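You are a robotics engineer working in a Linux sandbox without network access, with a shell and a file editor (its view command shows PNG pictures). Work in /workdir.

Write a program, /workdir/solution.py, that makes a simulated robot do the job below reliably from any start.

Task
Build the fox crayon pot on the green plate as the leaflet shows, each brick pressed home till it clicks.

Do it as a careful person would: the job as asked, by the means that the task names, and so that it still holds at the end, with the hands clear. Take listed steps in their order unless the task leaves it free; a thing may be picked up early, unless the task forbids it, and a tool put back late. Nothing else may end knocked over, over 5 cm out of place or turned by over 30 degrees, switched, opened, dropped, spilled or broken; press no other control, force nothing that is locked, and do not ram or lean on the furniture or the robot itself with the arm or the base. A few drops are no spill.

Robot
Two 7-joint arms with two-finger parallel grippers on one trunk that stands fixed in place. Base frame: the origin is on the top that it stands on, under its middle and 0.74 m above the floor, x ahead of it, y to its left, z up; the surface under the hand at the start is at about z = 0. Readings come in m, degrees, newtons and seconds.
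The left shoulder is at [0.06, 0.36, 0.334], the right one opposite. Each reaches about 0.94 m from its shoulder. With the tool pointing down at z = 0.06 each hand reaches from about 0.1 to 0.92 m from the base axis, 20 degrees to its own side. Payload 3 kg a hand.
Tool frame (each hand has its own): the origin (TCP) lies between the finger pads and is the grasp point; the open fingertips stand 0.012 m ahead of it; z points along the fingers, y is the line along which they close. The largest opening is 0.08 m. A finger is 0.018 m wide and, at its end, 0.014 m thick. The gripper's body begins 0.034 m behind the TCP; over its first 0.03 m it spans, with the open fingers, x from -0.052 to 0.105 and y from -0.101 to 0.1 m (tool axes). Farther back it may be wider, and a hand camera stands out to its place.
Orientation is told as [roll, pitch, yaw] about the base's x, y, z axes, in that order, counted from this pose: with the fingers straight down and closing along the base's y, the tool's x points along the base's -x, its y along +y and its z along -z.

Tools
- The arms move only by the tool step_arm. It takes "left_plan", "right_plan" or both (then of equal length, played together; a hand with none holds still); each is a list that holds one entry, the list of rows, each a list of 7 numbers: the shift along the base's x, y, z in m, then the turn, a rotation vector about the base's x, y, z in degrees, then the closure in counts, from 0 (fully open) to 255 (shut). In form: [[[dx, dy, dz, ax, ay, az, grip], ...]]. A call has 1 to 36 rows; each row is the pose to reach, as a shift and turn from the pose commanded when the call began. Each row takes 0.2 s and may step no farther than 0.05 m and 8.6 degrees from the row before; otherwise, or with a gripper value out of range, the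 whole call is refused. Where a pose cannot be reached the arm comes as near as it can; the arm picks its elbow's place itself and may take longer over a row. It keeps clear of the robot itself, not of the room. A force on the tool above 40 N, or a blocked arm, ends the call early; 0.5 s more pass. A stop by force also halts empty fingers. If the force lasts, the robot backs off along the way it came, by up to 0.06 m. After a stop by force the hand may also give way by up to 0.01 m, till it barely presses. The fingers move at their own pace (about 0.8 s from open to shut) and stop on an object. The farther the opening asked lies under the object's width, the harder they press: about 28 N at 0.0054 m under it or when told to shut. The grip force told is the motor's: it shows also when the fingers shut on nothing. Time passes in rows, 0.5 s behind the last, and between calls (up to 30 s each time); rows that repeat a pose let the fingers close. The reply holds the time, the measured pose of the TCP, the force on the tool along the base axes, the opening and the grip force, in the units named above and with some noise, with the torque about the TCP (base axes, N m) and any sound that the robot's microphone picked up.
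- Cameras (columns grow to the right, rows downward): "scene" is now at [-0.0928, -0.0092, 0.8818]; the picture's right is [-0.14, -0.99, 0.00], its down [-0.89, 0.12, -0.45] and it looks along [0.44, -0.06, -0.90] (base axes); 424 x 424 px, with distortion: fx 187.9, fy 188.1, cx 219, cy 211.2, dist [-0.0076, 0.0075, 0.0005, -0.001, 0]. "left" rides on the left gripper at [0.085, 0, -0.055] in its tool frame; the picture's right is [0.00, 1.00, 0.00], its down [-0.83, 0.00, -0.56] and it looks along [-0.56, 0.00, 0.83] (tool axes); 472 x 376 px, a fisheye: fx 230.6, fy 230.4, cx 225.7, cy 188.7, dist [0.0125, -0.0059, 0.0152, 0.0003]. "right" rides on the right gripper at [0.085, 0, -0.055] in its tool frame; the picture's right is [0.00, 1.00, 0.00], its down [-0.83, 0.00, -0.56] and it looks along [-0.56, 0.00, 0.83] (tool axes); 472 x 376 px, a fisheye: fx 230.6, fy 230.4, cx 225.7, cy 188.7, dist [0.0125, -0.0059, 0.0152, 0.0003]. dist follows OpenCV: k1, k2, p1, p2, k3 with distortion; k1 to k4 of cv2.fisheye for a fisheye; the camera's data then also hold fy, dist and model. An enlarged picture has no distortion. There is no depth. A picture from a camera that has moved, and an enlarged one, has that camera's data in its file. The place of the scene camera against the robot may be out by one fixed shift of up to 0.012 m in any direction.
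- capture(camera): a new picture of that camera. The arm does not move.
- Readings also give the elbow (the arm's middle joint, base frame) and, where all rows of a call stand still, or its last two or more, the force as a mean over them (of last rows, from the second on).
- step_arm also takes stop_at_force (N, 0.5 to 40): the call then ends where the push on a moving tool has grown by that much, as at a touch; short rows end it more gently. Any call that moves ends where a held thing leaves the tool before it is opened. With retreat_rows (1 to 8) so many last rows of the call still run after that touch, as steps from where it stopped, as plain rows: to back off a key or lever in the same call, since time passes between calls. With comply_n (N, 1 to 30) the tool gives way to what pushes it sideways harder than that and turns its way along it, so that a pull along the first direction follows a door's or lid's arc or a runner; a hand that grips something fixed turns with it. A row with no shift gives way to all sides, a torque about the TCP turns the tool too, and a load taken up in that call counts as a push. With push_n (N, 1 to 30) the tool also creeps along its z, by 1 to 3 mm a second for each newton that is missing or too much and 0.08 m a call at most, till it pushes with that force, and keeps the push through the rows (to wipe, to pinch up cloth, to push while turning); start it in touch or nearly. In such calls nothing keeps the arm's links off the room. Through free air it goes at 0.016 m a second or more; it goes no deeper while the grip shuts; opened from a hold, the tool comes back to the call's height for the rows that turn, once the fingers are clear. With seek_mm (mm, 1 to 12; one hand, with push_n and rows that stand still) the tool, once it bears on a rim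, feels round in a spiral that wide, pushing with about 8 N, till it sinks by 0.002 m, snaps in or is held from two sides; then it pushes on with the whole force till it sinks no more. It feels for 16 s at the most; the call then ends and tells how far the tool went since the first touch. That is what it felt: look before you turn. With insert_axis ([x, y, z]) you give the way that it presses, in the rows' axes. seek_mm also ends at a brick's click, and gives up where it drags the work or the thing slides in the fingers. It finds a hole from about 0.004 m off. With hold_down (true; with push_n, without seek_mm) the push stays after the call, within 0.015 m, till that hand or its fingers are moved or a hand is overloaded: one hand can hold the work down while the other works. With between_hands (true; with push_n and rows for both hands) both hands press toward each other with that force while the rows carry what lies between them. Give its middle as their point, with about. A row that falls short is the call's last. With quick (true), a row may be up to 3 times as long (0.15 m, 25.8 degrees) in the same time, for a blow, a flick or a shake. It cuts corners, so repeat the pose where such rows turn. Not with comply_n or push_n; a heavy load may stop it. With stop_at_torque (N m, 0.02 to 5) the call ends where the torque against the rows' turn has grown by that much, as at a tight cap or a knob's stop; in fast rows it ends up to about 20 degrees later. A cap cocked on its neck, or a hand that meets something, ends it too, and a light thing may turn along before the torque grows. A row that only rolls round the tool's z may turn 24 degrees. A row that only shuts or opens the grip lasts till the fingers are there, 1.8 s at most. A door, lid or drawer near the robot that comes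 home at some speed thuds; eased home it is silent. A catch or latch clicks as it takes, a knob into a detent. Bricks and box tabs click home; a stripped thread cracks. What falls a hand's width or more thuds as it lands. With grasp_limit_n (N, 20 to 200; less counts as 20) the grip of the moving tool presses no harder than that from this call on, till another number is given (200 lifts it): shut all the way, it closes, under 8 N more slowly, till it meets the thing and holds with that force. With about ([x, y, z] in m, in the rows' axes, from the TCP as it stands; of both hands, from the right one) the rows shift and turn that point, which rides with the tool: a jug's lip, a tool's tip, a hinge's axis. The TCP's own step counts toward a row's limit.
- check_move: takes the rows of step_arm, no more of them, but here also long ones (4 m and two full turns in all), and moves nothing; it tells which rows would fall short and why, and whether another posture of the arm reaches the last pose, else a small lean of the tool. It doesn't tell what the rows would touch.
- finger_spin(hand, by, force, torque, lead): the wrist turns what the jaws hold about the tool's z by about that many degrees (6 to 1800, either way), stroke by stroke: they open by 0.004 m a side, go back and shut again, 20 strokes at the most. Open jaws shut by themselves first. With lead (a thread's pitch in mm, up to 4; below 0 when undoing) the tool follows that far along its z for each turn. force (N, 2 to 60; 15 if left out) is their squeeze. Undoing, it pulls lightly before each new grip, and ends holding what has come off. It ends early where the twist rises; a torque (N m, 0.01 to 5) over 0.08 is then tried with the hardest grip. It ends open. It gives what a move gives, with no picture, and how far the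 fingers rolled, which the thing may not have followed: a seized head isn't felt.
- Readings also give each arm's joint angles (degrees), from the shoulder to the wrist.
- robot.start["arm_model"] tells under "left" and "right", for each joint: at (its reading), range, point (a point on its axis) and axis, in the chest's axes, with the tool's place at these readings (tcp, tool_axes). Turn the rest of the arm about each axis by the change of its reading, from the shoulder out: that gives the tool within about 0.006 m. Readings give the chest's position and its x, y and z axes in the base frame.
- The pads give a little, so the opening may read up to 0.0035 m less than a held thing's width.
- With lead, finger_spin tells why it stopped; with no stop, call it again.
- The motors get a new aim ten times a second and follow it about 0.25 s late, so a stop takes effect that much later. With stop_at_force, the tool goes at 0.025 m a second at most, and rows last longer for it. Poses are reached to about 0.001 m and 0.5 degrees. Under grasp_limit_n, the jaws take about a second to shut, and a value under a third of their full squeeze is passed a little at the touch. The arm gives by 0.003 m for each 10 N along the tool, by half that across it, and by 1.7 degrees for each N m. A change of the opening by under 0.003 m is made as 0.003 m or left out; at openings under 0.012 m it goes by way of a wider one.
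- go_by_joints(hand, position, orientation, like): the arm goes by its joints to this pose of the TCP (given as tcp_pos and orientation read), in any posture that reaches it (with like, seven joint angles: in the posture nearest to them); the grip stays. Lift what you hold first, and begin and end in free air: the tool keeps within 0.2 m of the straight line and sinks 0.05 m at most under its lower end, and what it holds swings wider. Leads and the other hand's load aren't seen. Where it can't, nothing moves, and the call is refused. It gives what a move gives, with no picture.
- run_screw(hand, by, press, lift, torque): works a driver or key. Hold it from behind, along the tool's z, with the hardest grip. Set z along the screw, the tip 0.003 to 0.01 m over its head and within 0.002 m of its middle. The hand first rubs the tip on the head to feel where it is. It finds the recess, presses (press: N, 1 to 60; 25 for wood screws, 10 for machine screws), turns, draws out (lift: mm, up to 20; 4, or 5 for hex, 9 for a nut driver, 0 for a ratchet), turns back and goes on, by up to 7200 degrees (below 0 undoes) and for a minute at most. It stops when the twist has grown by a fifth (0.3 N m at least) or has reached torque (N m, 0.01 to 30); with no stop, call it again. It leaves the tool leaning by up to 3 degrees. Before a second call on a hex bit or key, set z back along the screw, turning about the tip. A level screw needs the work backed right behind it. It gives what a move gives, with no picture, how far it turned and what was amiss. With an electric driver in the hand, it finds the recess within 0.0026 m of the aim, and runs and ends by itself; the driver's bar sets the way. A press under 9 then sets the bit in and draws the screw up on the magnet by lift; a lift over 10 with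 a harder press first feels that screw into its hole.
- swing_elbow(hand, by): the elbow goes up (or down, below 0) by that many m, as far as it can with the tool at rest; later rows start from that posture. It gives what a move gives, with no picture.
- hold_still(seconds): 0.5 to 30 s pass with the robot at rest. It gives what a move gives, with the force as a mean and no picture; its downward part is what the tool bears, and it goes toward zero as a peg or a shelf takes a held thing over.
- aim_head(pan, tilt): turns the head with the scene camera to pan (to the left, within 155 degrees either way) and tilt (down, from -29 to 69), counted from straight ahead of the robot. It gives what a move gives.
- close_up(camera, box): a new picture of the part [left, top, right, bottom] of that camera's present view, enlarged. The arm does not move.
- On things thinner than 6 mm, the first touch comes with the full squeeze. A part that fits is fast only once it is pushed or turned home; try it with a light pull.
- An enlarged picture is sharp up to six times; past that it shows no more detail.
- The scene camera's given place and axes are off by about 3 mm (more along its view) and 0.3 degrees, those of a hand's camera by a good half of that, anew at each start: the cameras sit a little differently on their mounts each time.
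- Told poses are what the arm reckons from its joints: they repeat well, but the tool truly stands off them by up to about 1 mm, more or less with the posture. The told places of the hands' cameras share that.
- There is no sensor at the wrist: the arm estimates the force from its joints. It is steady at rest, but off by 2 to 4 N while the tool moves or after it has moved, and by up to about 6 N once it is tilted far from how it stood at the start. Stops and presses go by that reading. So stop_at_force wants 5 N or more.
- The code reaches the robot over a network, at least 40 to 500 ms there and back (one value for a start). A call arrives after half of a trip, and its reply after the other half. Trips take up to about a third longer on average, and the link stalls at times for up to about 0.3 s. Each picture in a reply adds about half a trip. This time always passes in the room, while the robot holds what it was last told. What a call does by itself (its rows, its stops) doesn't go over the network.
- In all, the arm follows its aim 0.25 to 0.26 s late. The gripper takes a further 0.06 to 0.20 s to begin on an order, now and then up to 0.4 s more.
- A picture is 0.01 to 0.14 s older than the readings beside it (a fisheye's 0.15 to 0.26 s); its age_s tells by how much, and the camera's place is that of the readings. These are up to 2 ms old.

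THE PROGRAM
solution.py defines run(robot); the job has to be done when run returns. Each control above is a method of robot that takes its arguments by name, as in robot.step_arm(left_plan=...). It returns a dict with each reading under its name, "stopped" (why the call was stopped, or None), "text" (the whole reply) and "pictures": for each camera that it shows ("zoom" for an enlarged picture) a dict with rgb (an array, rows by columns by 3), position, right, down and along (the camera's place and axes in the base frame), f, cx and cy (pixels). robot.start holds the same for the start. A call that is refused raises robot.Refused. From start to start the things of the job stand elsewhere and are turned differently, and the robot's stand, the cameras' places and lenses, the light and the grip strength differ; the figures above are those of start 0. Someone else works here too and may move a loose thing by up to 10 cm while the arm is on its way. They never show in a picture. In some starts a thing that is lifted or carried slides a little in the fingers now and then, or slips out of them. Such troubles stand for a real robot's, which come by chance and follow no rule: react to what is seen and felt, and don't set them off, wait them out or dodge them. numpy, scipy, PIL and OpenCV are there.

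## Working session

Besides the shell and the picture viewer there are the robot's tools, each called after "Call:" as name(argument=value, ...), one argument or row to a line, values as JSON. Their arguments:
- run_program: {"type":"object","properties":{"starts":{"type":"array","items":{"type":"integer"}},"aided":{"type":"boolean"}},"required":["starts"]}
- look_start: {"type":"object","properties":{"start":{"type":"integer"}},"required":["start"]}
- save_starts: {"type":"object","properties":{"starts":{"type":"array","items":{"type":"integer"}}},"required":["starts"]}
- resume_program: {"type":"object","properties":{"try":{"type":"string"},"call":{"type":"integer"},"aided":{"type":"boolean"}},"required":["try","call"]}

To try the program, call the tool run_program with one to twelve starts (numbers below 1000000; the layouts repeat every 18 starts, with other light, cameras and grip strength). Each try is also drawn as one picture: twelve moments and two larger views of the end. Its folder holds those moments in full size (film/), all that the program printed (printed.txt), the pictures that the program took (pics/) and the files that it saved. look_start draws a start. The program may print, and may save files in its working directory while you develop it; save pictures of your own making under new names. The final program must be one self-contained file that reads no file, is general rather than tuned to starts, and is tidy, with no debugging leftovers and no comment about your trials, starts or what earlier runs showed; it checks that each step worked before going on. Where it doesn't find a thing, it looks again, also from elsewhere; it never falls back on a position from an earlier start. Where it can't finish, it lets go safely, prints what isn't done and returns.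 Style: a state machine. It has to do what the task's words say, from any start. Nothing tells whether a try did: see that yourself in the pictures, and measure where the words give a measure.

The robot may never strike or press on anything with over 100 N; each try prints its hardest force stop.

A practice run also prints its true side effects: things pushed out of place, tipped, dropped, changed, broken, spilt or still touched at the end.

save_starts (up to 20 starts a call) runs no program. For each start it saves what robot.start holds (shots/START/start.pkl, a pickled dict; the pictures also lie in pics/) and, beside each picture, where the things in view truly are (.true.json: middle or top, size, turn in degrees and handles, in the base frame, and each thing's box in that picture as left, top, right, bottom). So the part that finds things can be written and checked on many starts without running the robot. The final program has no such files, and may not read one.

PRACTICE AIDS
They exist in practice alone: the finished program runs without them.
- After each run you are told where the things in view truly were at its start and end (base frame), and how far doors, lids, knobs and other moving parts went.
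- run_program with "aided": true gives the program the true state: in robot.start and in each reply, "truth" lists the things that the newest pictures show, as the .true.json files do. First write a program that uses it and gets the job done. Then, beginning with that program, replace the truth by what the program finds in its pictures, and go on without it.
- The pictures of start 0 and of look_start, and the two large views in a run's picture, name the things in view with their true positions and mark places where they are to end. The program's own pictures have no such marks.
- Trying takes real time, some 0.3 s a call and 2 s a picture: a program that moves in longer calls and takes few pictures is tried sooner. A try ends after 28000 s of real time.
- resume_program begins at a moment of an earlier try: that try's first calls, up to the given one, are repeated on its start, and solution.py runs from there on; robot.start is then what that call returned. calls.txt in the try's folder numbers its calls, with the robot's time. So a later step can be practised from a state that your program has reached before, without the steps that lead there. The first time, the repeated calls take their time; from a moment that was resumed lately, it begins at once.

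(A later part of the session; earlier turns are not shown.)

```bash
cd /workdir/dev; cat p3_find.py p4_arm.py
```

```text
# ---------------------------------------------------------------- finding things

COLOURS = ("orange", "blue", "black", "brown", "white")
LEVEL = np.array([0.004, 0.004, 0.003, 1.5, 1.5, 6.0])
LOOSE = np.array([0.006, 0.006, 0.004, 10.0, 10.0, 10.0])


class Brick:
    """A loose brick, with the colour shares from each picture that showed it."""

    def __init__(self, kind, frame, score, shares):
        self.kind, self.frame, self.score, self.shares = kind, frame, score, shares

    @property
    def colour(self):
        orange, blue, dark, brown, white = np.mean(self.shares, 0)
        if self.kind == "round" and dark > 0.7 and blue < 0.4:
            return "black"
        fitting = (("orange", orange > 0.15), ("blue", blue > 0.12 and self.kind == "round"),
                   ("brown", brown > 0.35 and self.kind == "slope"), ("white", white > 0.3), ("black", dark > 0.25))
        return next((colour for colour, fits in fitting if fits), "unknown")

    @property
    def shape(self):
        return SHAPES[self.kind]

    @property
    def middle(self):
        return apply(self.frame, BRICK_H / 2 * UP)


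def from_above(view, height, grain, reach=0.2):
    """The picture laid flat on a level plane: the image, each pixel's place and whether the picture covers it."""
    corners = view.on_plane(np.array([[0, 0], [1, 0], [0, 1], [1, 1], [0.5, 0.5]]) * (view.size - 1.0), height)
    low = np.maximum(corners.min(0), corners[4] - reach)
    high = np.minimum(corners.max(0), corners[4] + reach)
    x, y = np.meshgrid(np.arange(low[0], high[0], grain), np.arange(low[1], high[1], grain))
    places = np.stack([x, y, np.full_like(x, height)], -1)
    pixels = view.project(places).astype(np.float32)
    image = cv2.remap(view.rgb, pixels[..., 0], pixels[..., 1], cv2.INTER_LINEAR, borderMode=cv2.BORDER_REPLICATE)
    return image, places, view.inside(pixels)


def find_studs(view, height):
    """Places and strengths of the rings that studs at about this height show."""
    grain = 0.0005
    image, places, covered = from_above(view, height, grain)
    xx, xy, yy = slopes_of(cv2.GaussianBlur(np.log(image.astype(np.float32) + 25), (0, 0), 0.8))
    total = xx + yy + 4 * np.percentile((xx + yy)[covered], 35) + 0.02 ** 2
    u, v = np.meshgrid(*[np.arange(-12, 13) * grain] * 2)
    radius, angle = np.hypot(u, v), np.arctan2(v, u)
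    ring = sum(np.exp(-0.5 * ((radius - r) / 0.0005) ** 2) / r for r in (BORE_R, STUD_R))
    ring /= ring.sum()
    strength = (cv2.filter2D((xx - yy) / total, -1, ring * np.cos(2 * angle))
                + cv2.filter2D(2 * xy / total, -1, ring * np.sin(2 * angle))) * covered
    peaks = (strength >= cv2.dilate(strength, np.ones((15, 15), np.uint8))) & (strength > 0.4)
    return places[peaks], strength[peaks]


def brick_guesses(studs):
    """(kind, pose, studs used) for each way that a pair of studs and its neighbours could be one brick's."""
    gaps = np.linalg.norm(studs[:, None] - studs, axis=2)
    guesses = {}
    for i, j in np.argwhere(np.abs(gaps - PITCH) < 0.002):
        step = studs[j] - studs[i]
        yaw = np.degrees(np.arctan2(step[1], step[0]))
        between = (studs[i] + studs[j]) / 2 - (BRICK_H + STUD_H) * UP
        for kind, turn, offset, least in (("long", 0, (0, 0.5), 7), ("long", 0, (1, 0.5), 7), ("square", 0, (0, 0.5), 4),
                                          ("round", 0, (0, 0.5), 3), ("slope", 90, (0, 0.5), 2)):
            frame = pose(apply(pose(between, yaw), np.r_[offset, 0] * PITCH), yaw + turn)
            misses = np.linalg.norm(apply(frame, SHAPES[kind].studs)[:, None, :2] - studs[:, :2], axis=2)
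            used = frozenset(np.flatnonzero(misses.min(0) < 0.003))
            if len(used) >= least:
                guesses.setdefault((kind, used, i < j if len(used) == 2 else None), frame)
    return [(key[0], frame, key[1]) for key, frame in guesses.items()]


def silhouette(view, shape, frame):
    mask = np.zeros(view.rgb.shape[:2], np.uint8)
    corners = view.project(apply(frame, shape.body_edges[:, :3]))
    return cv2.fillConvexPoly(mask, cv2.convexHull(np.rint(np.clip(corners, -5000, 5000)).astype(np.int32)), 1)


def body_pixels(view, shape, frame):
    """Masks of the picture: the shape's own pixels, and a band round it."""
    mask = silhouette(view, shape, frame)
    millimetre = view.scale(frame[:3, 3]) / 1000
    inner = cv2.distanceTransform(mask, cv2.DIST_L2, 3) > millimetre
    outer = cv2.distanceTransform(1 - mask, cv2.DIST_L2, 3)
    return inner, (outer > 3 * millimetre) & (outer < 14 * millimetre)


def hue_and_fullness(rgb):
    hsv = cv2.cvtColor(np.asarray(rgb, np.float32).reshape(-1, 1, 3) / 255, cv2.COLOR_RGB2HSV)
    return hsv.reshape(np.shape(rgb)).transpose(-1, *range(np.ndim(rgb) - 1))


def colour_tests(rgb, around):
    """Which pixels look like each of the COLOURS, in the light round them."""
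    hue, fullness, _ = hue_and_fullness(rgb)
    value, warmth = rgb.max(-1) / around, (rgb[..., 0] - rgb[..., 2]) / around
    red, green, blue = np.moveaxis(rgb + 8, -1, 0)
    reddish = np.abs(wrap(hue - 12)) < 20
    return np.array([reddish & (fullness > 0.5) & (warmth > 0.75), (blue > 1.35 * red) & (blue > 1.2 * green),
                     (value < 0.6) & (green < 1.35 * red), reddish & (fullness > 0.25) & (value < 1.05),
                     (fullness < 0.4) & (value > 0.9)])


def colour_shares(view, shape, frame):
    """The shares of the shape's pixels that look like each of the COLOURS."""
    inner, band = body_pixels(view, shape, frame)
    if inner.sum() < 30 or band.sum() < 30:
        return np.zeros(len(COLOURS))
    return colour_tests(cv2.blur(view.rgb, (3, 3))[inner].astype(float), np.median(view.rgb[band].max(1)) + 1.0).mean(1)


def fit_brick(view, kind, frame):
    """The brick that this guess settles on, as level as the guess or leaning."""
    shape = SHAPES[kind]
    ground = max(MAT_H, shape.lowest(frame))
    guesses = [moved(frame, turn=(0, 0, turn)) for turn in (-4, 0, 4)]
    fits = []
    for _, start in search(view, shape, guesses, 0.002, 0.001, 150)[:1]:
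        level = refine([view], shape, start, LEVEL)
        for fit in (level, refine([view], shape, start, LOOSE, start=0.0022)):
            fits.append((match(view, shape, fit) - 0.002 * tilt_of(fit), fit))
    score, frame = max(fits, key=lambda pair: pair[0], default=(0.0, frame))
    score += 0.002 * tilt_of(frame)
    if 0.45 < score < 0.8:
        fit, better = locate(view, shape, frame, 0.002, slack=LOOSE, enough=0.8)
        if better - 0.002 * tilt_of(fit) > score - 0.002 * tilt_of(frame):
            score, frame = better, fit
    shares = colour_shares(view, shape, frame)
    lowest = shape.lowest(frame)
    if lowest < 0 or lowest > ground and score < 0.8:
        sight = frame[:3, 3] - view.eye
        frame = moved(frame, sight / sight[2] * (np.clip(lowest, 0, ground) - lowest))
    return Brick(kind, frame, score, [shares])


def overlap(first, second):
    """Whether two bricks would fill the same room."""
    for one, other in ((first, second), (second, first)):
        core = apply(np.linalg.inv(other.frame) @ one.frame, one.shape.studs * [1, 1, 0.5])
        if (np.abs(core - BRICK_H / 2 * UP) < [*other.shape.half, 0.016]).all(1).any():
            return True
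    return False


def best_apart(bricks):
    """Of bricks that would fill the same room, the one that explains the most."""
    kept = []
    for brick in sorted(bricks, key=lambda each: -each.score - 0.025 * len(each.shape.studs)):
        if not any(overlap(brick, other) for other in kept):
            kept.append(brick)
    return kept


def find_bricks(view, wanted):
    """The upright bricks whose studs show at wanted places."""
    studs, _ = find_studs(view, MAT_H / 2 + BRICK_H + STUD_H)
    guesses = brick_guesses(studs[wanted(studs)])
    bricks, taken = [], set()
    for size in range(8, 1, -1):
        fits = [(fit_brick(view, kind, frame), used) for kind, frame, used in guesses
                if len(used) == size and not used & taken]
        for brick, used in fits:
            if brick.score > 0.55 and (brick.colour, brick.kind) in {(slot.colour, slot.kind) for slot in MODEL}:
                bricks.append(brick)
                taken |= used
    return best_apart(bricks)


def odd_spots(view, colour, bricks):
    """Places in line with a patch of this colour beside the known bricks, or with a crowd of its unexplained edges."""
    pixels = np.stack(np.meshgrid(*map(np.arange, view.size)), -1).astype(float)
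    millimetre = view.scale(view.on_plane(view.size / 2, BRICK_H)) / 1000

    def block(side):
        return np.ones((max(2, int(side * millimetre)),) * 2, np.uint8)

    rgb, around = cv2.blur(view.rgb, (3, 3)).astype(float), cv2.medianBlur(view.rgb, 2 * int(40 * millimetre) + 1) + 1.0
    coloured = colour_tests(rgb, around.max(2))[COLOURS.index(colour)].astype(np.float32)
    known = cv2.dilate(sum((silhouette(view, *brick) for brick in bricks), np.zeros_like(view.unexplained)), block(5))
    contrast = np.linalg.norm(np.log((rgb + 20) / (around + 20)), axis=2)
    patches = cv2.morphologyEx(coloured * (known == 0) * np.minimum(contrast, 1.2) ** 2, cv2.MORPH_OPEN, block(5))
    edges = cv2.dilate(cv2.morphologyEx(coloured, cv2.MORPH_OPEN, block(2)), block(5)) * view.edge_maps(0).max(0) ** 2
    found = []
    for clues, least in ((patches, 0.02), (edges, 0.01)):
        crowd = cv2.GaussianBlur(clues, (0, 0), 12 * millimetre)
        peaks = (crowd >= cv2.dilate(crowd, block(25))) & (crowd > least)
        found.append(view.on_plane(pixels[peaks][np.argsort(-crowd[peaks])], BRICK_H))
    return found


def resting_turns(kind):
    """The ways in which a brick can lie on level ground."""
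    tips = {"long": [(90, 0, 0), (0, 90, 0)], "square": [(90, 0, 0)], "round": [(90, 0, 0)],
            "slope": [(90, 0, 0), (-90, 0, 0), (0, -90, 0), (0, 140, 0)]}[kind]
    rolls = (0, 22, 45, 68) if kind == "round" else (0,)
    turns = [np.eye(3), rotation((180, 0, 0))] + [rotation(tip) @ rotation(roll * UP) for tip in tips for roll in rolls]
    return [rotation(yaw * UP) @ turn for turn in turns for yaw in range(0, 360, 8)]


def rests(shape, frame, solids):
    """Whether a brick can lie so: not in the table or in a solid, and not in mid-air."""
    lowest, edges = shape.lowest(frame), apply(frame, shape.body_edges[:, :3])
    return (lowest > -0.008 and not inside_solids(apply(frame, shape.studs * [1, 1, 0.5]), solids).any()
            and (lowest < MAT_H + 0.008 or inside_solids(edges - 0.013 * UP, solids).any()))


def fit_fallen(view, colour, kind, place, grounds, turns, solids):
    """The bricks that may lie in line with a place, in one of these attitudes on one of these grounds."""
    shape, index = SHAPES[kind], COLOURS.index(colour)

    def possible(frame):
        return rests(shape, frame, solids) and view.inside(view.project(apply(frame, shape.edges[:, :3]))).all()

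    def best(fits):
        return sorted(((match(view, shape, fit, strict=True), fit) for fit, _ in fits if possible(fit)), key=lambda pair: -pair[0])

    frames = []
    for turn, ground in product(turns, grounds):
        centred = pose(turn=turn) @ pose(-BRICK_H / 2 * UP)
        frames.append(moved(centred, view.on_plane(view.project(place), ground - shape.lowest(centred))))
    starts = [frame for _, frame in search(view, shape, frames, 0.0175, 0.0025, 120)[:400] if possible(frame)]
    starts = [frame for _, frame in search(view, shape, starts[:80], 0.0026, 0.0013, 250)]
    fits = [settle(view, shape, refine([view], shape, start, LOOSE, start=0.0025), LOOSE) for start in starts[:16]]
    fits += [locate(view, shape, frame, 0.003, slack=LOOSE) for _, frame in best(fits)[:2]]
    for score, frame in best(fits)[:1]: log("      fallen", ps(frame), "%.2f" % score, np.round(colour_shares(view, shape, frame), 2))  #DBG
    bricks = []
    for score, frame in best(fits):
        if (score > 0.5 and all(frame[:3, 2] @ other.frame[:3, 2] < 0.97 for other in bricks)
                and colour_shares(view, shape, frame)[index] > 0.15):
            bricks.append(Brick(kind, frame, score, [np.eye(len(COLOURS))[index]] * 9))
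    return bricks[:3]


def confirm(brick, eye, view):
    """Whether a brick that an eye found is borne out by a picture from elsewhere, to which it is then fitted."""
    sight = unit(brick.middle - eye)
    starts = [moved(brick.frame, depth * sight) for depth in np.arange(-0.012, 0.013, 0.003)]
    for _, start in search(view, brick.shape, starts, 0.002, 0.001)[:1]:
        fit, score = locate(view, brick.shape, start, 0.002, slack=LOOSE)
        log("      confirm", ps(fit), "%.2f %.2f" % (brick.score, score))  #DBG
        if score > 0.6 and score + brick.score > 1.3 and fit[:3, 2] @ brick.frame[:3, 2] > 0.96:
            brick.frame, brick.score = fit, (score + brick.score) / 2
            return True
    return False


def green_patches(view):
    """The patches of green, largest first, each as its places (2 mm apart) at the height of the plate."""
    image, places, covered = from_above(view, PLATE_H, 0.002, 0.35)
    hue, fullness, _ = hue_and_fullness(cv2.blur(image, (3, 3)))
    green = ((np.abs(hue - 130) < 40) & (fullness > 0.35) & covered).astype(np.uint8)
    green = cv2.morphologyEx(green, cv2.MORPH_OPEN, np.ones((2, 2), np.uint8))
    labels = cv2.connectedComponents(cv2.dilate(green, np.ones((5, 5), np.uint8)))[1] * green
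    sizes = np.bincount(labels.ravel())
    return [places[labels == label] for label in np.argsort(-sizes) if label and sizes[label] > 25]


def find_plate(view):
    """The rough poses (up to quarter turns) that the plate may have, by the green that shows of it."""
    plate = np.zeros((0, 2), np.float32)
    for patch in green_patches(view):
        larger = np.vstack([plate, 1000 * patch[:, :2].astype(np.float32)])
        if max(cv2.minAreaRect(larger)[1]) < (142 if len(plate) else 170):
            plate = larger
    if len(plate) < 200:
        return []
    centre, sides, yaw = cv2.minAreaRect(plate)
    hidden = [(0,) if side > 105 else (side - 128, 128 - side) for side in sides]
    return [pose((centre[0] / 1000, centre[1] / 1000, 0), yaw) @ pose((x / 2000, y / 2000, 0)) for x, y in product(*hidden)]


def locate_work(view, shape, frame, reach, turns=(0,), enough=0.7):
    """Locates the work, and makes sure that the fit is not a row of studs out."""
    frame, score = locate(view, shape, frame, reach, turns, enough=enough)
    for _ in range(3):
        rivals = [frame @ pose(PITCH * np.array(step)) for step in ((1, 0, 0), (-1, 0, 0), (0, 1, 0), (0, -1, 0))]
        scores = [match(view, shape, rival) for rival in rivals]
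        if max(scores) < score + 0.02:
            break
        log("   ALIAS %.2f" % score, np.round(scores, 2))  #DBG
        frame, score = locate(view, shape, rivals[np.argmax(scores)], 0.002, enough=0)
    return frame, score


class Leaflet:
    """The leaflet as an obstacle: it leans back, along the x axis of its frame, from its foot."""

    LEAN = np.tan(np.radians(29))

    def __init__(self, frame, half_width):
        self.frame, self.half_width = frame, half_width
        y, z = np.meshgrid(np.linspace(-half_width, half_width, 60), np.arange(0, 0.2, 0.006))
        self.skin = apply(frame, np.c_[z.ravel() * self.LEAN, y.ravel(), z.ravel()])

    def covers(self, points):
        local = apply(np.linalg.inv(self.frame), points)
        return (local[..., 0] > 0) & (np.abs(local[..., 1]) < self.half_width + 0.1)

    def backed_off(self, tool):
        """The tool's pose drawn back till the hand can turn freely."""
        x, y, z = apply(np.linalg.inv(self.frame), tool[:3, 3])
        excess = x + 0.12 - (z + 0.034) * self.LEAN if abs(y) < self.half_width + 0.12 else 0.0
        return moved(tool, -max(excess, 0.0) * self.frame[:3, 0])


def find_leaflet(view, plate):
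    """The leaflet, from the line behind the plate where the table gives way to white paper, or None."""
    along = np.arange(-0.4, 0.4, 0.004)
    depths = np.arange(0.06, 0.4, 0.002)
    best = None
    for yaw in range(-16, 17):
        frame = pose(plate[:3, 3] * [1, 1, 0], yaw)
        pixels = view.project(apply(frame, np.stack(np.meshgrid(depths, along, [0.0]), -1)[:, :, 0])).astype(np.float32)
        blue = cv2.blur(cv2.remap(view.tone[..., 2], pixels[..., 0], pixels[..., 1], cv2.INTER_LINEAR), (3, 3))
        covered = view.inside(pixels, 4)
        rise = (blue[:, 4:] - blue[:, :-4]) * (covered[:, 4:] & covered[:, :-4])
        scores = np.percentile(rise[np.abs(along) < 0.15], 30, axis=0)
        if best is None or scores.max() > best[0]:
            best = scores.max(), frame, depths[scores.argmax() + 2], rise[:, scores.argmax()]
    score, frame, depth, rise = best
    if score < 0.15:
        return None
    paper = along[cv2.medianBlur(rise.astype(np.float32)[:, None], 5)[:, 0] > 0.4 * score]
    runs = np.split(paper, np.flatnonzero(np.diff(paper) > 0.06) + 1)
    run = max(runs, key=len)
    return Leaflet(frame @ pose((depth - 0.003, (run[0] + run[-1]) / 2, 0)), (run[-1] - run[0]) / 2 + 0.02)


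# ---------------------------------------------------------------- the arms

TOOL_DOWN = np.diag([-1.0, 1.0, -1.0])
FINGERTIP = 0.012
FULL_OPENING = 0.08
HAND_BODY = [([-0.026, -0.104, -0.06], [0.026, 0.104, -0.032]), ([-0.036, -0.107, -0.13], [0.036, 0.107, -0.06]),
             ([-0.055, -0.019, -0.085], [-0.025, 0.019, -0.035])]
HAND_CAMERA = ([0.063, -0.017, -0.09], [0.107, 0.017, -0.043])


def corners_of(boxes):
    return np.array([corner for box in boxes for corner in product(*zip(*box))])


HAND_CORNERS = corners_of(HAND_BODY + [HAND_CAMERA])


def tool_pose(position, yaw, pitch=0.0):
    return pose(position, turn=rotation([0, 0, yaw]) @ rotation([0, pitch, 0]) @ TOOL_DOWN)


def tool_yaw(frame):
    return np.degrees(np.arctan2(-frame[0, 1], frame[1, 1]))


def finger_boxes(closed, opened):
    """The room that the fingers sweep between two openings, as (low, high) boxes in the tool's axes."""
    boxes = []
    for inner, outer, half, back, front in ((0.0, 0.014, 0.009, -0.007, FINGERTIP), (0.006, 0.021, 0.010, -0.017, -0.007),
                                            (0.008, 0.027, 0.011, -0.034, -0.017)):
        boxes.append(([-half, closed / 2 + inner, back], [half, opened / 2 + outer, front]))
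        boxes.append(([-half, -opened / 2 - outer, back], [half, -closed / 2 - inner, front]))
    return boxes


class Arm:
    """One arm with its hand camera. Both arms keep the newest readings in one shared dict."""

    def __init__(self, robot, side, readings):
        self.robot, self.side, self.readings = robot, side, readings
        self.sign = 1 if side == "left" else -1
        self.shoulder = np.array(robot.start["chest position"]) + robot.start["arm_model"][side]["point"][0]
        self.lens = robot.start["pictures"][side]
        axes = np.array([self.lens["right"], self.lens["down"], self.lens["along"]])
        self.camera = np.linalg.inv(self.pose) @ pose(self.lens["position"], turn=axes.T)
        self.mount_error = np.zeros(3)
        self.aim = self.pose
        self.grip = 0
        self.snaps = []

    def reading(self, name):
        return self.readings[f"{self.side}_{name}"]

    @property
    def pose(self):
        turn = Rotation.from_euler("xyz", self.reading("orientation"), degrees=True).as_matrix()
        return pose(self.reading("tcp_pos"), turn=turn @ TOOL_DOWN)

    @property
    def opening(self):
        return self.reading("gripper_width")

    def bearing(self, place):
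        """The level distance and the direction (degrees) of a place from the shoulder."""
        x, y = place[:2] - self.shoulder[:2]
        return np.hypot(x, y), np.degrees(np.arctan2(y, x))

    def winding(self, tool):
        """How far (degrees) the wrist is wound from the middle of its range."""
        return wrap(tool_yaw(tool) - self.bearing(tool[:3, 3])[1] + self.sign * 45)

    def spin(self, start, end):
        """The turn about the vertical from one pose to the other, the way that the wrist can go."""
        return self.winding(end) - self.winding(start) + self.bearing(end[:3, 3])[1] - self.bearing(start[:3, 3])[1]

    def wrist(self, tool):
        """About where the forearm ends."""
        axis = tool[:3, 2]
        flange = tool[:3, 3] - 0.207 * axis
        outward = (flange - self.shoulder) * [1, 1, 0]
        return flange - 0.088 * unit(outward - (outward @ axis) * axis)

    def stretch(self, tool):
        return np.linalg.norm(self.wrist(tool) - self.shoulder)

    def unfolded(self, tool, least=0.24):
        """The pose shifted away from the shoulder till the elbow is clear of its limit."""
        outward = unit((tool[:3, 3] - self.shoulder) * [1, 1, 0])
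        while self.stretch(tool) < least:
            tool = moved(tool, 0.005 * outward)
        return tool

    def gap_to_other(self, tool):
        """The level way from the other arm's base to this arm's wrist."""
        return (apply(tool, (0, 0, -0.25)) - self.shoulder * [1, -1, 1]) * [1, 1, 0]

    def clear_of_other(self, tool):
        """The pose shifted till the wrist can pass the other arm's shoulder."""
        gap = self.gap_to_other(tool)
        return moved(tool, max(0.0, 0.27 - np.linalg.norm(gap)) * unit(gap))

    def path(self, start, targets, pace, turn_pace=6.9):
        """Poses through the targets, no more than a pace apart."""
        poses = []
        for end in targets:
            spin = self.spin(start, end)
            lean = turn_between(start, moved(end, turn=(0, 0, -spin)))
            shift = end[:3, 3] - start[:3, 3]
            least = min(self.stretch(start), self.stretch(end), 0.24) - 0.01
            count = int(np.ceil(max(np.linalg.norm(shift) / pace, np.hypot(spin, np.linalg.norm(lean)) / turn_pace) - 0.01))
            poses += [self.unfolded(moved(moved(start, shift * part, lean * part), turn=(0, 0, spin * part)), least)
                      for part in np.linspace(0, 1, count + 1)[1:]]
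            start = end
        return poses

    def rows(self, poses):
        return [[*map(float, np.r_[each[:3, 3] - self.aim[:3, 3], turn_between(self.aim, each)]), self.grip] for each in poses]

    def note(self, reply, aim):
        """Takes in the reply to a move toward an aim; False if it was stopped."""
        self.readings.update(reply)
        self.snaps += re.findall("click|pop", str(reply.get("heard")))
        self.aim = self.pose if reply["stopped"] else aim
        st(self, reply)  #DBG
        return not reply["stopped"]

    def step(self, poses, **options):
        """Plays a row for each pose, or more where it is too far for one; False if that was stopped."""
        queue = []
        for start, end in zip([self.aim] + poses, poses):
            shift, turn = end[:3, 3] - start[:3, 3], turn_between(start, end)
            count = 1 + int(max(np.linalg.norm(shift) / 0.048, np.linalg.norm(turn) / 7.05))
            queue += [moved(start, shift * part, turn * part) for part in np.linspace(0, 1, count + 1)[1:]]
        while queue:
            count = next((i for i, each in enumerate(queue[:36]) if np.linalg.norm(turn_between(self.aim, each)) > 118), 36)
            batch, queue = queue[:count], queue[count:]
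            if not self.note(self.robot.step_arm(**{f"{self.side}_plan": [self.rows(batch)]}, **options), batch[-1]):
                return False
        return True

    def arrived(self):
        miss, skew = self.pose[:3, 3] - self.aim[:3, 3], turn_between(self.aim, self.pose)
        there = np.linalg.norm(miss) < 0.003 and np.linalg.norm(skew) < 2
        self.aim = moved(self.aim, 0.3 * miss, 0.3 * skew) if there else self.pose
        return there

    def move(self, *targets, pace=0.04, **options):
        """Goes through the poses in free air and settles; False if it was stopped or fell short."""
        return self.step(self.path(self.aim, targets, pace) + [targets[-1]] * 2, **options) and self.arrived()

    def move_by_joints(self, tool):
        """Goes to the pose in the posture that has the elbow in line with shoulder and hand; False if it cannot."""
        like = np.array(self.reading("joint angles"))
        like[::2] = -self.sign * self.bearing(tool[:3, 3])[1], 0, 0, self.sign * self.winding(tool) - 45
        angles = Rotation.from_matrix(tool[:3, :3] @ TOOL_DOWN).as_euler("xyz", degrees=True)
        before = self.reading("joint angles"), self.readings["clock"]  #DBG
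        try:
            reply = self.robot.go_by_joints(hand=self.side, position=tool[:3, 3].tolist(), orientation=angles.tolist(), like=like.tolist())
        except self.robot.Refused:
            log("   joints REFUSED", self.side, before)  #DBG
            return False
        log("   joints", self.side, before[0], "->", reply[f"{self.side}_joint angles"], "%.1fs" % (reply["clock"] - before[1]))  #DBG
        return self.note(reply, tool) and self.arrived()

    def straighten(self):
        """Takes out the twist that the upper arm gathers from move to move; the hand must be in free air."""
        twisted = np.abs(self.reading("joint angles"))[[2, 4]].max() > 15
        return not twisted or self.move_by_joints(self.aim) or not self.readings["stopped"]

    def reaches(self, *targets):
        """Whether the arm could go through the poses; the rows' turns are counted on past half a turn."""
        poses = self.path(self.aim, targets, 0.15, 45)[:36] or [self.aim]
        spins = np.cumsum([self.spin(*pair) for pair in zip([self.aim] + poses, poses)])
        rows = self.rows(poses)
        for row, spin in zip(rows, spins):
            turn = np.array(row[3:6])
            if abs(turn[2] - spin) > 180:
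                row[3:6] = map(float, turn - 360 * unit(turn))
        text = self.robot.check_move(**{f"{self.side}_plan": [rows]})["text"]
        if "fall short" in text: log("   check", self.side, ps(targets[-1]), len(rows), text[:170])  #DBG
        return "fall short" not in text

    def aim_fingers(self, opening):
        """Sets the opening that the next rows ask for."""
        self.grip = int(round(255 * np.clip(1 - opening / FULL_OPENING, 0, 1)))

    def set_fingers(self, opening):
        self.aim_fingers(opening)
        self.step([self.aim])

    def look_at(self, centre, radius):
        """An enlarged picture of a ball of room, as far as the camera sees it."""
        camera = self.pose @ self.camera
        sight = unit(centre - camera[:3, 3])
        across = unit(np.cross(camera[:3, 1], sight))
        rim = centre + radius * np.array([across, -across, np.cross(sight, across), np.cross(across, sight)])
        seen = apply(np.linalg.inv(camera), rim)
        angles = np.arctan2(np.hypot(seen[:, 0], seen[:, 1]), seen[:, 2])
        pixels = [self.lens["cx"], self.lens["cy"]] + self.lens["f"] * angles[:, None] * unit(seen[:, :2])
        height, width = np.shape(self.lens["rgb"])[:2]
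        low = np.clip(pixels.min(0), (30, 0), (width - 70, height - 70))
        high = np.clip(pixels.max(0), low + 40, (width - 30, height - 30))
        picture = self.robot.close_up(camera=self.side, box=[int(value) for value in (*low, *high)])["pictures"]["zoom"]
        boxes = finger_boxes(self.opening, self.opening) + HAND_BODY[:1]
        view = View(picture, [moved_planes(self.pose, box_planes(*box)) for box in boxes])
        view.eye -= self.pose[:3, :3] @ self.mount_error
        return view
```

```bash
cd /workdir/dev; cat p5_plan.py
```

```text
# ---------------------------------------------------------------- planning holds

ENTERED = 0.003
APPROACH = 0.036
RELEASE_GAP = 0.0025


class Hold:
    """A way to hold a brick: the tool's pose in the brick's axes and the width between the pads."""

    def __init__(self, tool, width, cost, builds):
        self.tool, self.width, self.cost, self.builds = tool, width, cost, builds


def tips_at(point, yaw, lean):
    """The tool's pose that has the fingertips reach down to a point."""
    return tool_pose(point + 0.009 * abs(np.sin(np.radians(lean))) * UP, yaw, lean) @ pose((0, 0, -FINGERTIP))


@cache
def upright_holds(kind):
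    """The holds for a kind of brick. Those that only serve to move it about are not marked as building."""
    found = []
    leans = ((0, 0), (15, 1.5), (-15, 2.5), (25, 2), (-25, 5), (34, 3), (-32, 6), (43, 4))
    for yaw, (lean, lean_cost) in product(range(0, 360, 45 if kind == "round" else 90), leans):
        along = rotation([0, 0, yaw])[:, 0]
        lengthwise = yaw % 180 == 90
        width = 2 * SHAPES[kind].half[0 if lengthwise else 1]
        if kind == "slope":
            spots = [] if lengthwise else [np.array([x, 0, 0]) for x in (-0.005, -0.01)]
        else:
            offsets = (0, 0.0045) if kind == "round" else (0, 0.013, 0.022) if kind == "long" and not lengthwise else (0, 0.007)
            spots = [along * offset for offset in sorted({*offsets, *-np.array(offsets)})]
        for spot in spots:
            cost = lean_cost + 100 * np.linalg.norm(spot) + (2 if width > 3 * PITCH else 0)
            found.append(Hold(tips_at(spot + (BRICK_H - 0.011) * UP, yaw, lean), width, cost, abs(lean) <= 15))
            found.append(Hold(tips_at(spot + (BRICK_H - 0.006) * UP, yaw, lean), width, cost + 2, False))
            if yaw % 90 and not lean:
                found.append(Hold(tips_at(spot + (BRICK_H - 0.0007) * UP, yaw, lean), width, cost + 2, True))
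        on_studs = (BRICK_H + 0.0007) * UP
        if kind == "slope" and lengthwise and not lean:
            found.append(Hold(tips_at(on_studs - [PITCH / 2, 0, 0], yaw, lean), 2 * STUD_R, 7, False))
        if (kind == "square" or kind == "long" and not lengthwise) and not lean:
            found.append(Hold(tips_at(on_studs, yaw, lean), PITCH + 2 * STUD_R, 7, False))
    return found


def way_down(shape, tool_in_brick, width):
    """(cost, tool's pose over the origin) for setting a held brick down as nearly upright as the hand allows."""
    held = np.linalg.inv(tool_in_brick)
    ways = []
    for tool in [tool_in_brick] + [tool_pose((0, 0, 0), 0, lean) for lean in range(-35, 56, 5)]:
        frame = tool @ held
        tool = moved(tool, (*-apply(frame, BRICK_H / 2 * UP)[:2], MAT_H + 0.001 - shape.lowest(frame)))
        drop = max(0.0, -headroom(tool, width + 0.012, MAT_H))
        if drop < 0.01:
            ways.append((tilt_of(frame) / 10 + 400 * drop, moved(tool, drop * UP)))
    return min(ways, key=lambda way: way[0])


def pinches(brick):
    """(axis, width, point between the pads, cost), in the brick's axes, for each way to pinch it by two faces."""
    x, y = brick.shape.half
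    found = [(UP, BRICK_H + STUD_H, np.array([-PITCH / 2 * (brick.kind == "slope"), 0, (BRICK_H + STUD_H) / 2]), 2)]
    if brick.kind == "round":
        level = unit(np.cross(brick.frame[2, :3], UP))
        return found + [(rotation(turn * UP) @ level, 2 * x, height * UP, 100 * abs(height - BRICK_H / 2))
                        for turn, height in product((0, 45, 90, 135), (0.004, BRICK_H / 2, BRICK_H - 0.004))]
    for side, along, height in product((0, 1), (0, -1, 1), (0.004, BRICK_H / 2, BRICK_H - 0.004)):
        axis, width = np.eye(3)[side], 2 * (x, y)[side]
        point = along * np.array([x - 0.006, y - 0.006, 0]) * (1 - axis) + height * UP
        rise = brick.frame[2, :3] @ (point - BRICK_H / 2 * UP)
        on_roof = brick.kind == "slope" and height > SLOPE_LIP and (side == 0 or point[0] > 0)
        if rise > -0.003 and not on_roof:
            found.append((axis, width, point, 100 * np.linalg.norm(point - BRICK_H / 2 * UP) + 1.5 * (brick.kind == "long" and side)))
    return found


def turning_holds(brick):
    """Holds for a fallen brick: the fingers close about level and lean about that line."""
    found = []
    for (axis, width, point, cost), sense in product(pinches(brick), (1, -1)):
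        x, y, z = sense * brick.frame[:3, :3] @ axis
        incline = np.degrees(np.arcsin(np.clip(z, -1, 1)))
        rolls = {incline, incline - np.clip(incline, -18, 18) * (abs(incline) > 6)}
        for roll, lean, back in product(rolls, (-32, -25, -15, 0, 15, 25, 34, 43, 50), (4, 9, 13)):
            if abs(roll) < 30:
                turn = rotation([0, 0, np.degrees(np.arctan2(-x, y))]) @ rotation([roll, 0, 0]) @ rotation([0, lean, 0]) @ TOOL_DOWN
                tool = pose(point, turn=brick.frame[:3, :3].T @ turn) @ pose((0, 0, -back / 1000))
                found.append(Hold(tool, width, cost + 1 + abs(lean) / 25 + abs(roll - incline) / 10 + back / 8, False))
    return found


def holds(brick):
    tilt = tilt_of(brick.frame)
    return (upright_holds(brick.kind) if tilt < 35 else []) + (turning_holds(brick) if tilt > 16 else [])


def room(tool, closed, opened, points):
    """How far the nearest of the points is from the hand, whose parts count as reaching back without end."""
    local = apply(np.linalg.inv(tool), points)
    local = local[(np.abs(local[:, :2]) < 0.125).all(1) & (local[:, 2] < 0.03)]
    least = 0.018
    for low, high in finger_boxes(closed, opened) + HAND_BODY + [HAND_CAMERA]:
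        near = local[local[:, 2] < high[2] + least]
        sideways = np.maximum(low[:2] - near[:, :2], near[:, :2] - high[:2]).max(1)
        least = np.maximum(sideways, near[:, 2] - high[2]).min(initial=least)
    return least


def headroom(tool, opening, ground):
    """How far the hand could sink before the fingertips near the ground at the brick, or the rest of it the mats."""
    fingers = corners_of(finger_boxes(opening, opening))
    return min(apply(tool, fingers)[:, 2].min() - ground - 0.002, apply(tool, HAND_CORNERS)[:, 2].min() - MAT_H - 0.004)


def strain(arm, tool):
    """What a pose costs the arm: more towards the ends of its reach and its wrist's range, and endless past them."""
    stretch, winding = arm.stretch(tool), abs(arm.winding(tool))
    bases = arm.shoulder[:2] * [[1, 1], [1, -1]]
    hand_to_base = np.linalg.norm(apply(tool, HAND_CORNERS)[:, None, :2] - bases, axis=2).min()
    wrist_to_other = np.linalg.norm(arm.gap_to_other(tool))
    if not 0.178 < stretch < 0.68 or winding > 145 or hand_to_base < 0.107 or wrist_to_other < 0.22:
        return np.inf
    return (60 * max(0.0, 0.225 - stretch) + 15 * max(0.0, stretch - 0.55) + 20 * max(0.0, 0.3 - wrist_to_other)
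            + 120 * max(0.0, 0.125 - hand_to_base) + max(0.0, winding - 100) / 25 + winding / 400)


def side_step(index):
    """The level shift (plate's axes) that keeps a brick clear of its neighbours on its way down."""
    slot = MODEL[index]
    shift = np.zeros(3)
    for other in MODEL[:index]:
        between = slot.frame[:3, 3] - other.frame[:3, 3]
        sizes = sum(np.abs(each.frame[:2, :2]) @ SHAPES[each.kind].half for each in (slot, other))
        gaps = np.abs(between[:2]) - sizes
        if abs(between[2]) < 0.001 and gaps.max() < 0.002:
            shift[:2] += np.sign(between[:2]) * (gaps > -0.002)
    return 0.0013 * np.sign(shift)


class Plan:
    """Which arm takes which brick how, and whether it goes on to the model or is only set down elsewhere."""

    def __init__(self, arm, brick, hold, opening, builds):
        self.arm, self.brick, self.hold, self.opening, self.builds = arm, brick, hold, opening, builds

    @property
    def tool(self):
        return self.brick.frame @ self.hold.tool

    def is_like(self, other):
        return (self.arm is other.arm and np.linalg.norm((self.tool - other.tool)[:3, 3]) < 0.009
                and np.linalg.norm(turn_between(self.tool, other.tool)) < 7)


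class Scene:
    """What is known of the table: the work on the plate, the leaflet and the loose bricks."""

    def __init__(self):
        self.work = self.leaflet = None
        self.count = 0
        self.bricks = []
        self.flat_spots = []
        self.middle_y = None

    @property
    def slot(self):
        return MODEL[self.count]

    @property
    def shape(self):
        return work_shape(self.count)

    @property
    def top(self):
        return self.shape.studs[:, 2].max() + STUD_H

    def left_to_do(self):
        if self.count == len(MODEL):
            return "the last look, and taking the hands clear"
        return f"{self.slot.name}, and the {len(MODEL) - self.count - 1} bricks after it"

    def suits(self, brick):
        return (brick.colour, brick.kind) == (self.slot.colour, self.slot.kind)

    def lacks(self, colour, kind):
        """Whether fewer such bricks are known than the rest of the model takes."""
        have, need = (sum((each.colour, each.kind) == (colour, kind) for each in things) for things in (self.bricks, MODEL[self.count:]))
        return have < need

    def on_table(self, places):
        """Which places lie on the part of the table where a brick can be."""
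        x, y = places[:, 0], places[:, 1]
        return (x > 0.06) & (x < 0.72) & (np.abs(y - self.middle_y) < 0.72) & ~self.leaflet.covers(places)

    def all_bricks(self):
        """(shape, pose) of each brick, built in or loose."""
        return ([(SHAPES[slot.kind], self.work @ slot.frame) for slot in MODEL[:self.count]]
                + [(brick.shape, brick.frame) for brick in self.bricks])

    def over_plate(self, places, margin):
        return np.abs(apply(np.linalg.inv(self.work), places)[..., :2]).max(-1) < 4 * PITCH + margin

    def plate_has_moved(self, view):
        """Whether the picture shows much green where the plate is not thought to be."""
        return sum((self.on_table(patch) & ~self.over_plate(patch, 0.012)).sum() for patch in green_patches(view)) > 150

    def put_work(self, frame):
        """Takes the work to stand elsewhere, and forgets the bricks in it that passed for loose ones."""
        self.work = frame
        solids = self.shape.solids_at(frame)
        self.bricks = [brick for brick in self.bricks if not inside_solids(brick.middle[None], solids)[0]]

    def things(self, place, reach):
        """(shape, pose) of the work and the loose bricks that lie within reach of a place."""
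        things = [(self.shape, self.work)] if self.over_plate(place, reach) else []
        return things + [(brick.shape, brick.frame) for brick in self.bricks if np.linalg.norm(brick.middle - place) < reach + 0.03]

    def obstacles(self, place, without=()):
        """Points on everything within a hand's breadth of the place."""
        points = np.vstack([apply(self.work, self.shape.skin), self.leaflet.skin]
                           + [apply(brick.frame, brick.shape.skin) for brick in self.bricks if brick not in without])
        return points[np.linalg.norm(points[:, :2] - place[:2], axis=1) < 0.2]

    def aloft(self, arm, tool, height):
        """The nearest pose at this height in which the hand can turn freely."""
        tool = arm.clear_of_other(arm.unfolded(raised(tool, height)))
        return self.leaflet.backed_off(tool) if self.leaflet else tool

    def climb(self, arm, tool, height):
        """Poses that lead from a pose, straight up at first, to this height."""
        high = self.aloft(arm, tool, height)
        straight = np.linalg.norm(high[:2, 3] - tool[:2, 3]) < 0.001
        return [high] if straight else [raised(tool, min(height, 0.062)), high]

    def route(self, arm, target, height, *beyond):
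        """Poses that take the hand up, across at this height and down to the target; None unless it can go there and beyond."""
        for detour in ([], [tool_pose((0.38, 0.15 * arm.sign, max(height, 0.14)), 0)]):
            poses = self.climb(arm, arm.aim, height) + detour + self.climb(arm, target, height)[::-1] + [target]
            if arm.reaches(*poses, *beyond):
                return poses
        return None

    def wrist_is_clear(self, arm, tool):
        """Whether the wrist, which a leaning hand brings low, keeps off the table, the work and the leaflet."""
        if tool[2, 2] < -0.94:
            return True
        joints = np.array([apply(tool, (0, 0, -0.16)), apply(tool, (0, 0, -0.24)), arm.wrist(tool)])
        points = np.vstack([apply(self.work, self.shape.studs), self.leaflet.skin[::3]])
        return joints[:, 2].min() > 0.1 and np.linalg.norm(joints[:, None] - points, axis=2).min() > 0.075

    def pick_opening(self, brick, hold, points):
        """The widest opening that has room on the way down to the brick, with what its narrowness costs, or None."""
        tool = brick.frame @ hold.tool
        ground = min(brick.shape.lowest(brick.frame), MAT_H + 0.002)
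        lifts = (0,) if tool[2, 2] < -0.995 else (0, 0.012, 0.024)
        widest = None
        for gap, least, cost in ((0.003, 0.0015, 2.5), (0.0045, 0.003, 1), (0.006, 0.004, 0.4), (0.008, 0.005, 0)):
            opening = min(hold.width + 2 * gap, FULL_OPENING)
            if headroom(tool, opening, ground) < 0 or any(room(moved(tool, lift * UP), hold.width, opening, points) < least for lift in lifts):
                break
            widest = opening, cost
        return widest

    def seating(self, arm, tool_in_brick, width, least, without=()):
        """(cost, slot's pose on the plate, whether the hand has room to press) for the best way round, or None."""
        points = self.obstacles(apply(self.work, self.slot.frame[:3, 3]), without)
        ways = []
        for turn in SYMMETRY[self.slot.kind]:
            seat = self.slot.frame @ pose(yaw=turn)
            tool = self.work @ seat @ tool_in_brick
            cost = strain(arm, tool)
            for lift, extra in ((0.0, 0), (ENTERED - 0.0005, 4)):
                if cost < np.inf and room(moved(tool, lift * UP), width, width + 2 * RELEASE_GAP, points) > least:
                    ways.append((cost + extra, seat, lift == 0))
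                    break
        return min(ways, key=lambda way: way[0], default=None)

    def plans(self, arms, bricks, builds, surcharge):
        """Plans with room for the hand, the cheapest first."""
        queue, seatings = [], {}
        offered = {brick: [hold for hold in holds(brick) if hold.builds or not builds] for brick in bricks}
        for brick, arm in product(bricks, arms):
            extra = surcharge(arm, brick) + 3 * np.linalg.norm(brick.middle - self.work[:3, 3])
            for hold in offered[brick]:
                cost = hold.cost + extra + strain(arm, brick.frame @ hold.tool)
                if cost < np.inf and self.wrist_is_clear(arm, brick.frame @ hold.tool):
                    queue.append((cost, arm, brick, hold))
        points = {brick: self.obstacles(brick.middle, [brick]) for brick in bricks}
        ready = []
        for cost, arm, brick, hold in sorted(queue, key=lambda entry: entry[0]):
            while ready and ready[0][0] <= cost:
                yield ready.pop(0)[1]
            if builds and (arm, hold) not in seatings:
                seatings[arm, hold] = self.seating(arm, hold.tool, hold.width, 0.0013, bricks)
            opening = (not builds or seatings[arm, hold]) and self.pick_opening(brick, hold, points[brick])
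            if opening:
                cost += opening[1] + (seatings[arm, hold] if builds else way_down(brick.shape, hold.tool, hold.width))[0]
                ready.append((cost, Plan(arm, brick, hold, opening[0], builds)))
                ready.sort(key=lambda entry: entry[0])
        yield from (plan for _, plan in ready)

    def free_spots(self, arm, brick, tool_in_brick, width):
        """Tool poses that set the held brick down in the open, the best first."""
        others = [other.middle for other in self.bricks if other is not brick]
        grid = [np.array([x, y, MAT_H]) for x in np.arange(0.16, 0.45, 0.02) for y in np.arange(-0.45, 0.46, 0.02)]
        lowered = way_down(brick.shape, tool_in_brick, width)[1]
        ranked = []
        for index, place in enumerate(self.flat_spots + grid):
            from_work = place[:2] - self.work[:2, 3]
            nearest = np.linalg.norm(np.array(others + [[9, 9, 9]])[:, :2] - place[:2], axis=1).min()
            reach, heading = arm.bearing(place)
            if (nearest < 0.07 or np.linalg.norm(from_work) < 0.125 or not 0.31 < reach < 0.68
                    or self.leaflet.covers(place + [0.09, 0, 0])):
                continue
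            flat = index < len(self.flat_spots) or abs(from_work[1]) < 0.045
            cost = (2 * (not flat) + 40 * max(0.0, 0.11 - nearest) + 30 * max(0.0, 0.18 - np.linalg.norm(from_work))
                    + 6 * np.linalg.norm(place - arm.aim[:3, 3]) + 3 * (np.linalg.norm(place - brick.middle) < 0.04))
            ranked.append((cost, place, heading))
        for _, place, heading in sorted(ranked, key=lambda entry: entry[0])[:40]:
            points = self.obstacles(place, [brick])
            for yaw in (0, heading, 90 * np.sign(heading), 180, heading + 180):
                tool = pose(place * [1, 1, 0], yaw - tool_yaw(lowered)) @ lowered
                if strain(arm, tool) < 2 and self.wrist_is_clear(arm, tool) and room(tool, width, width + 0.012, points) > 0.004:
                    yield tool
                    break
```

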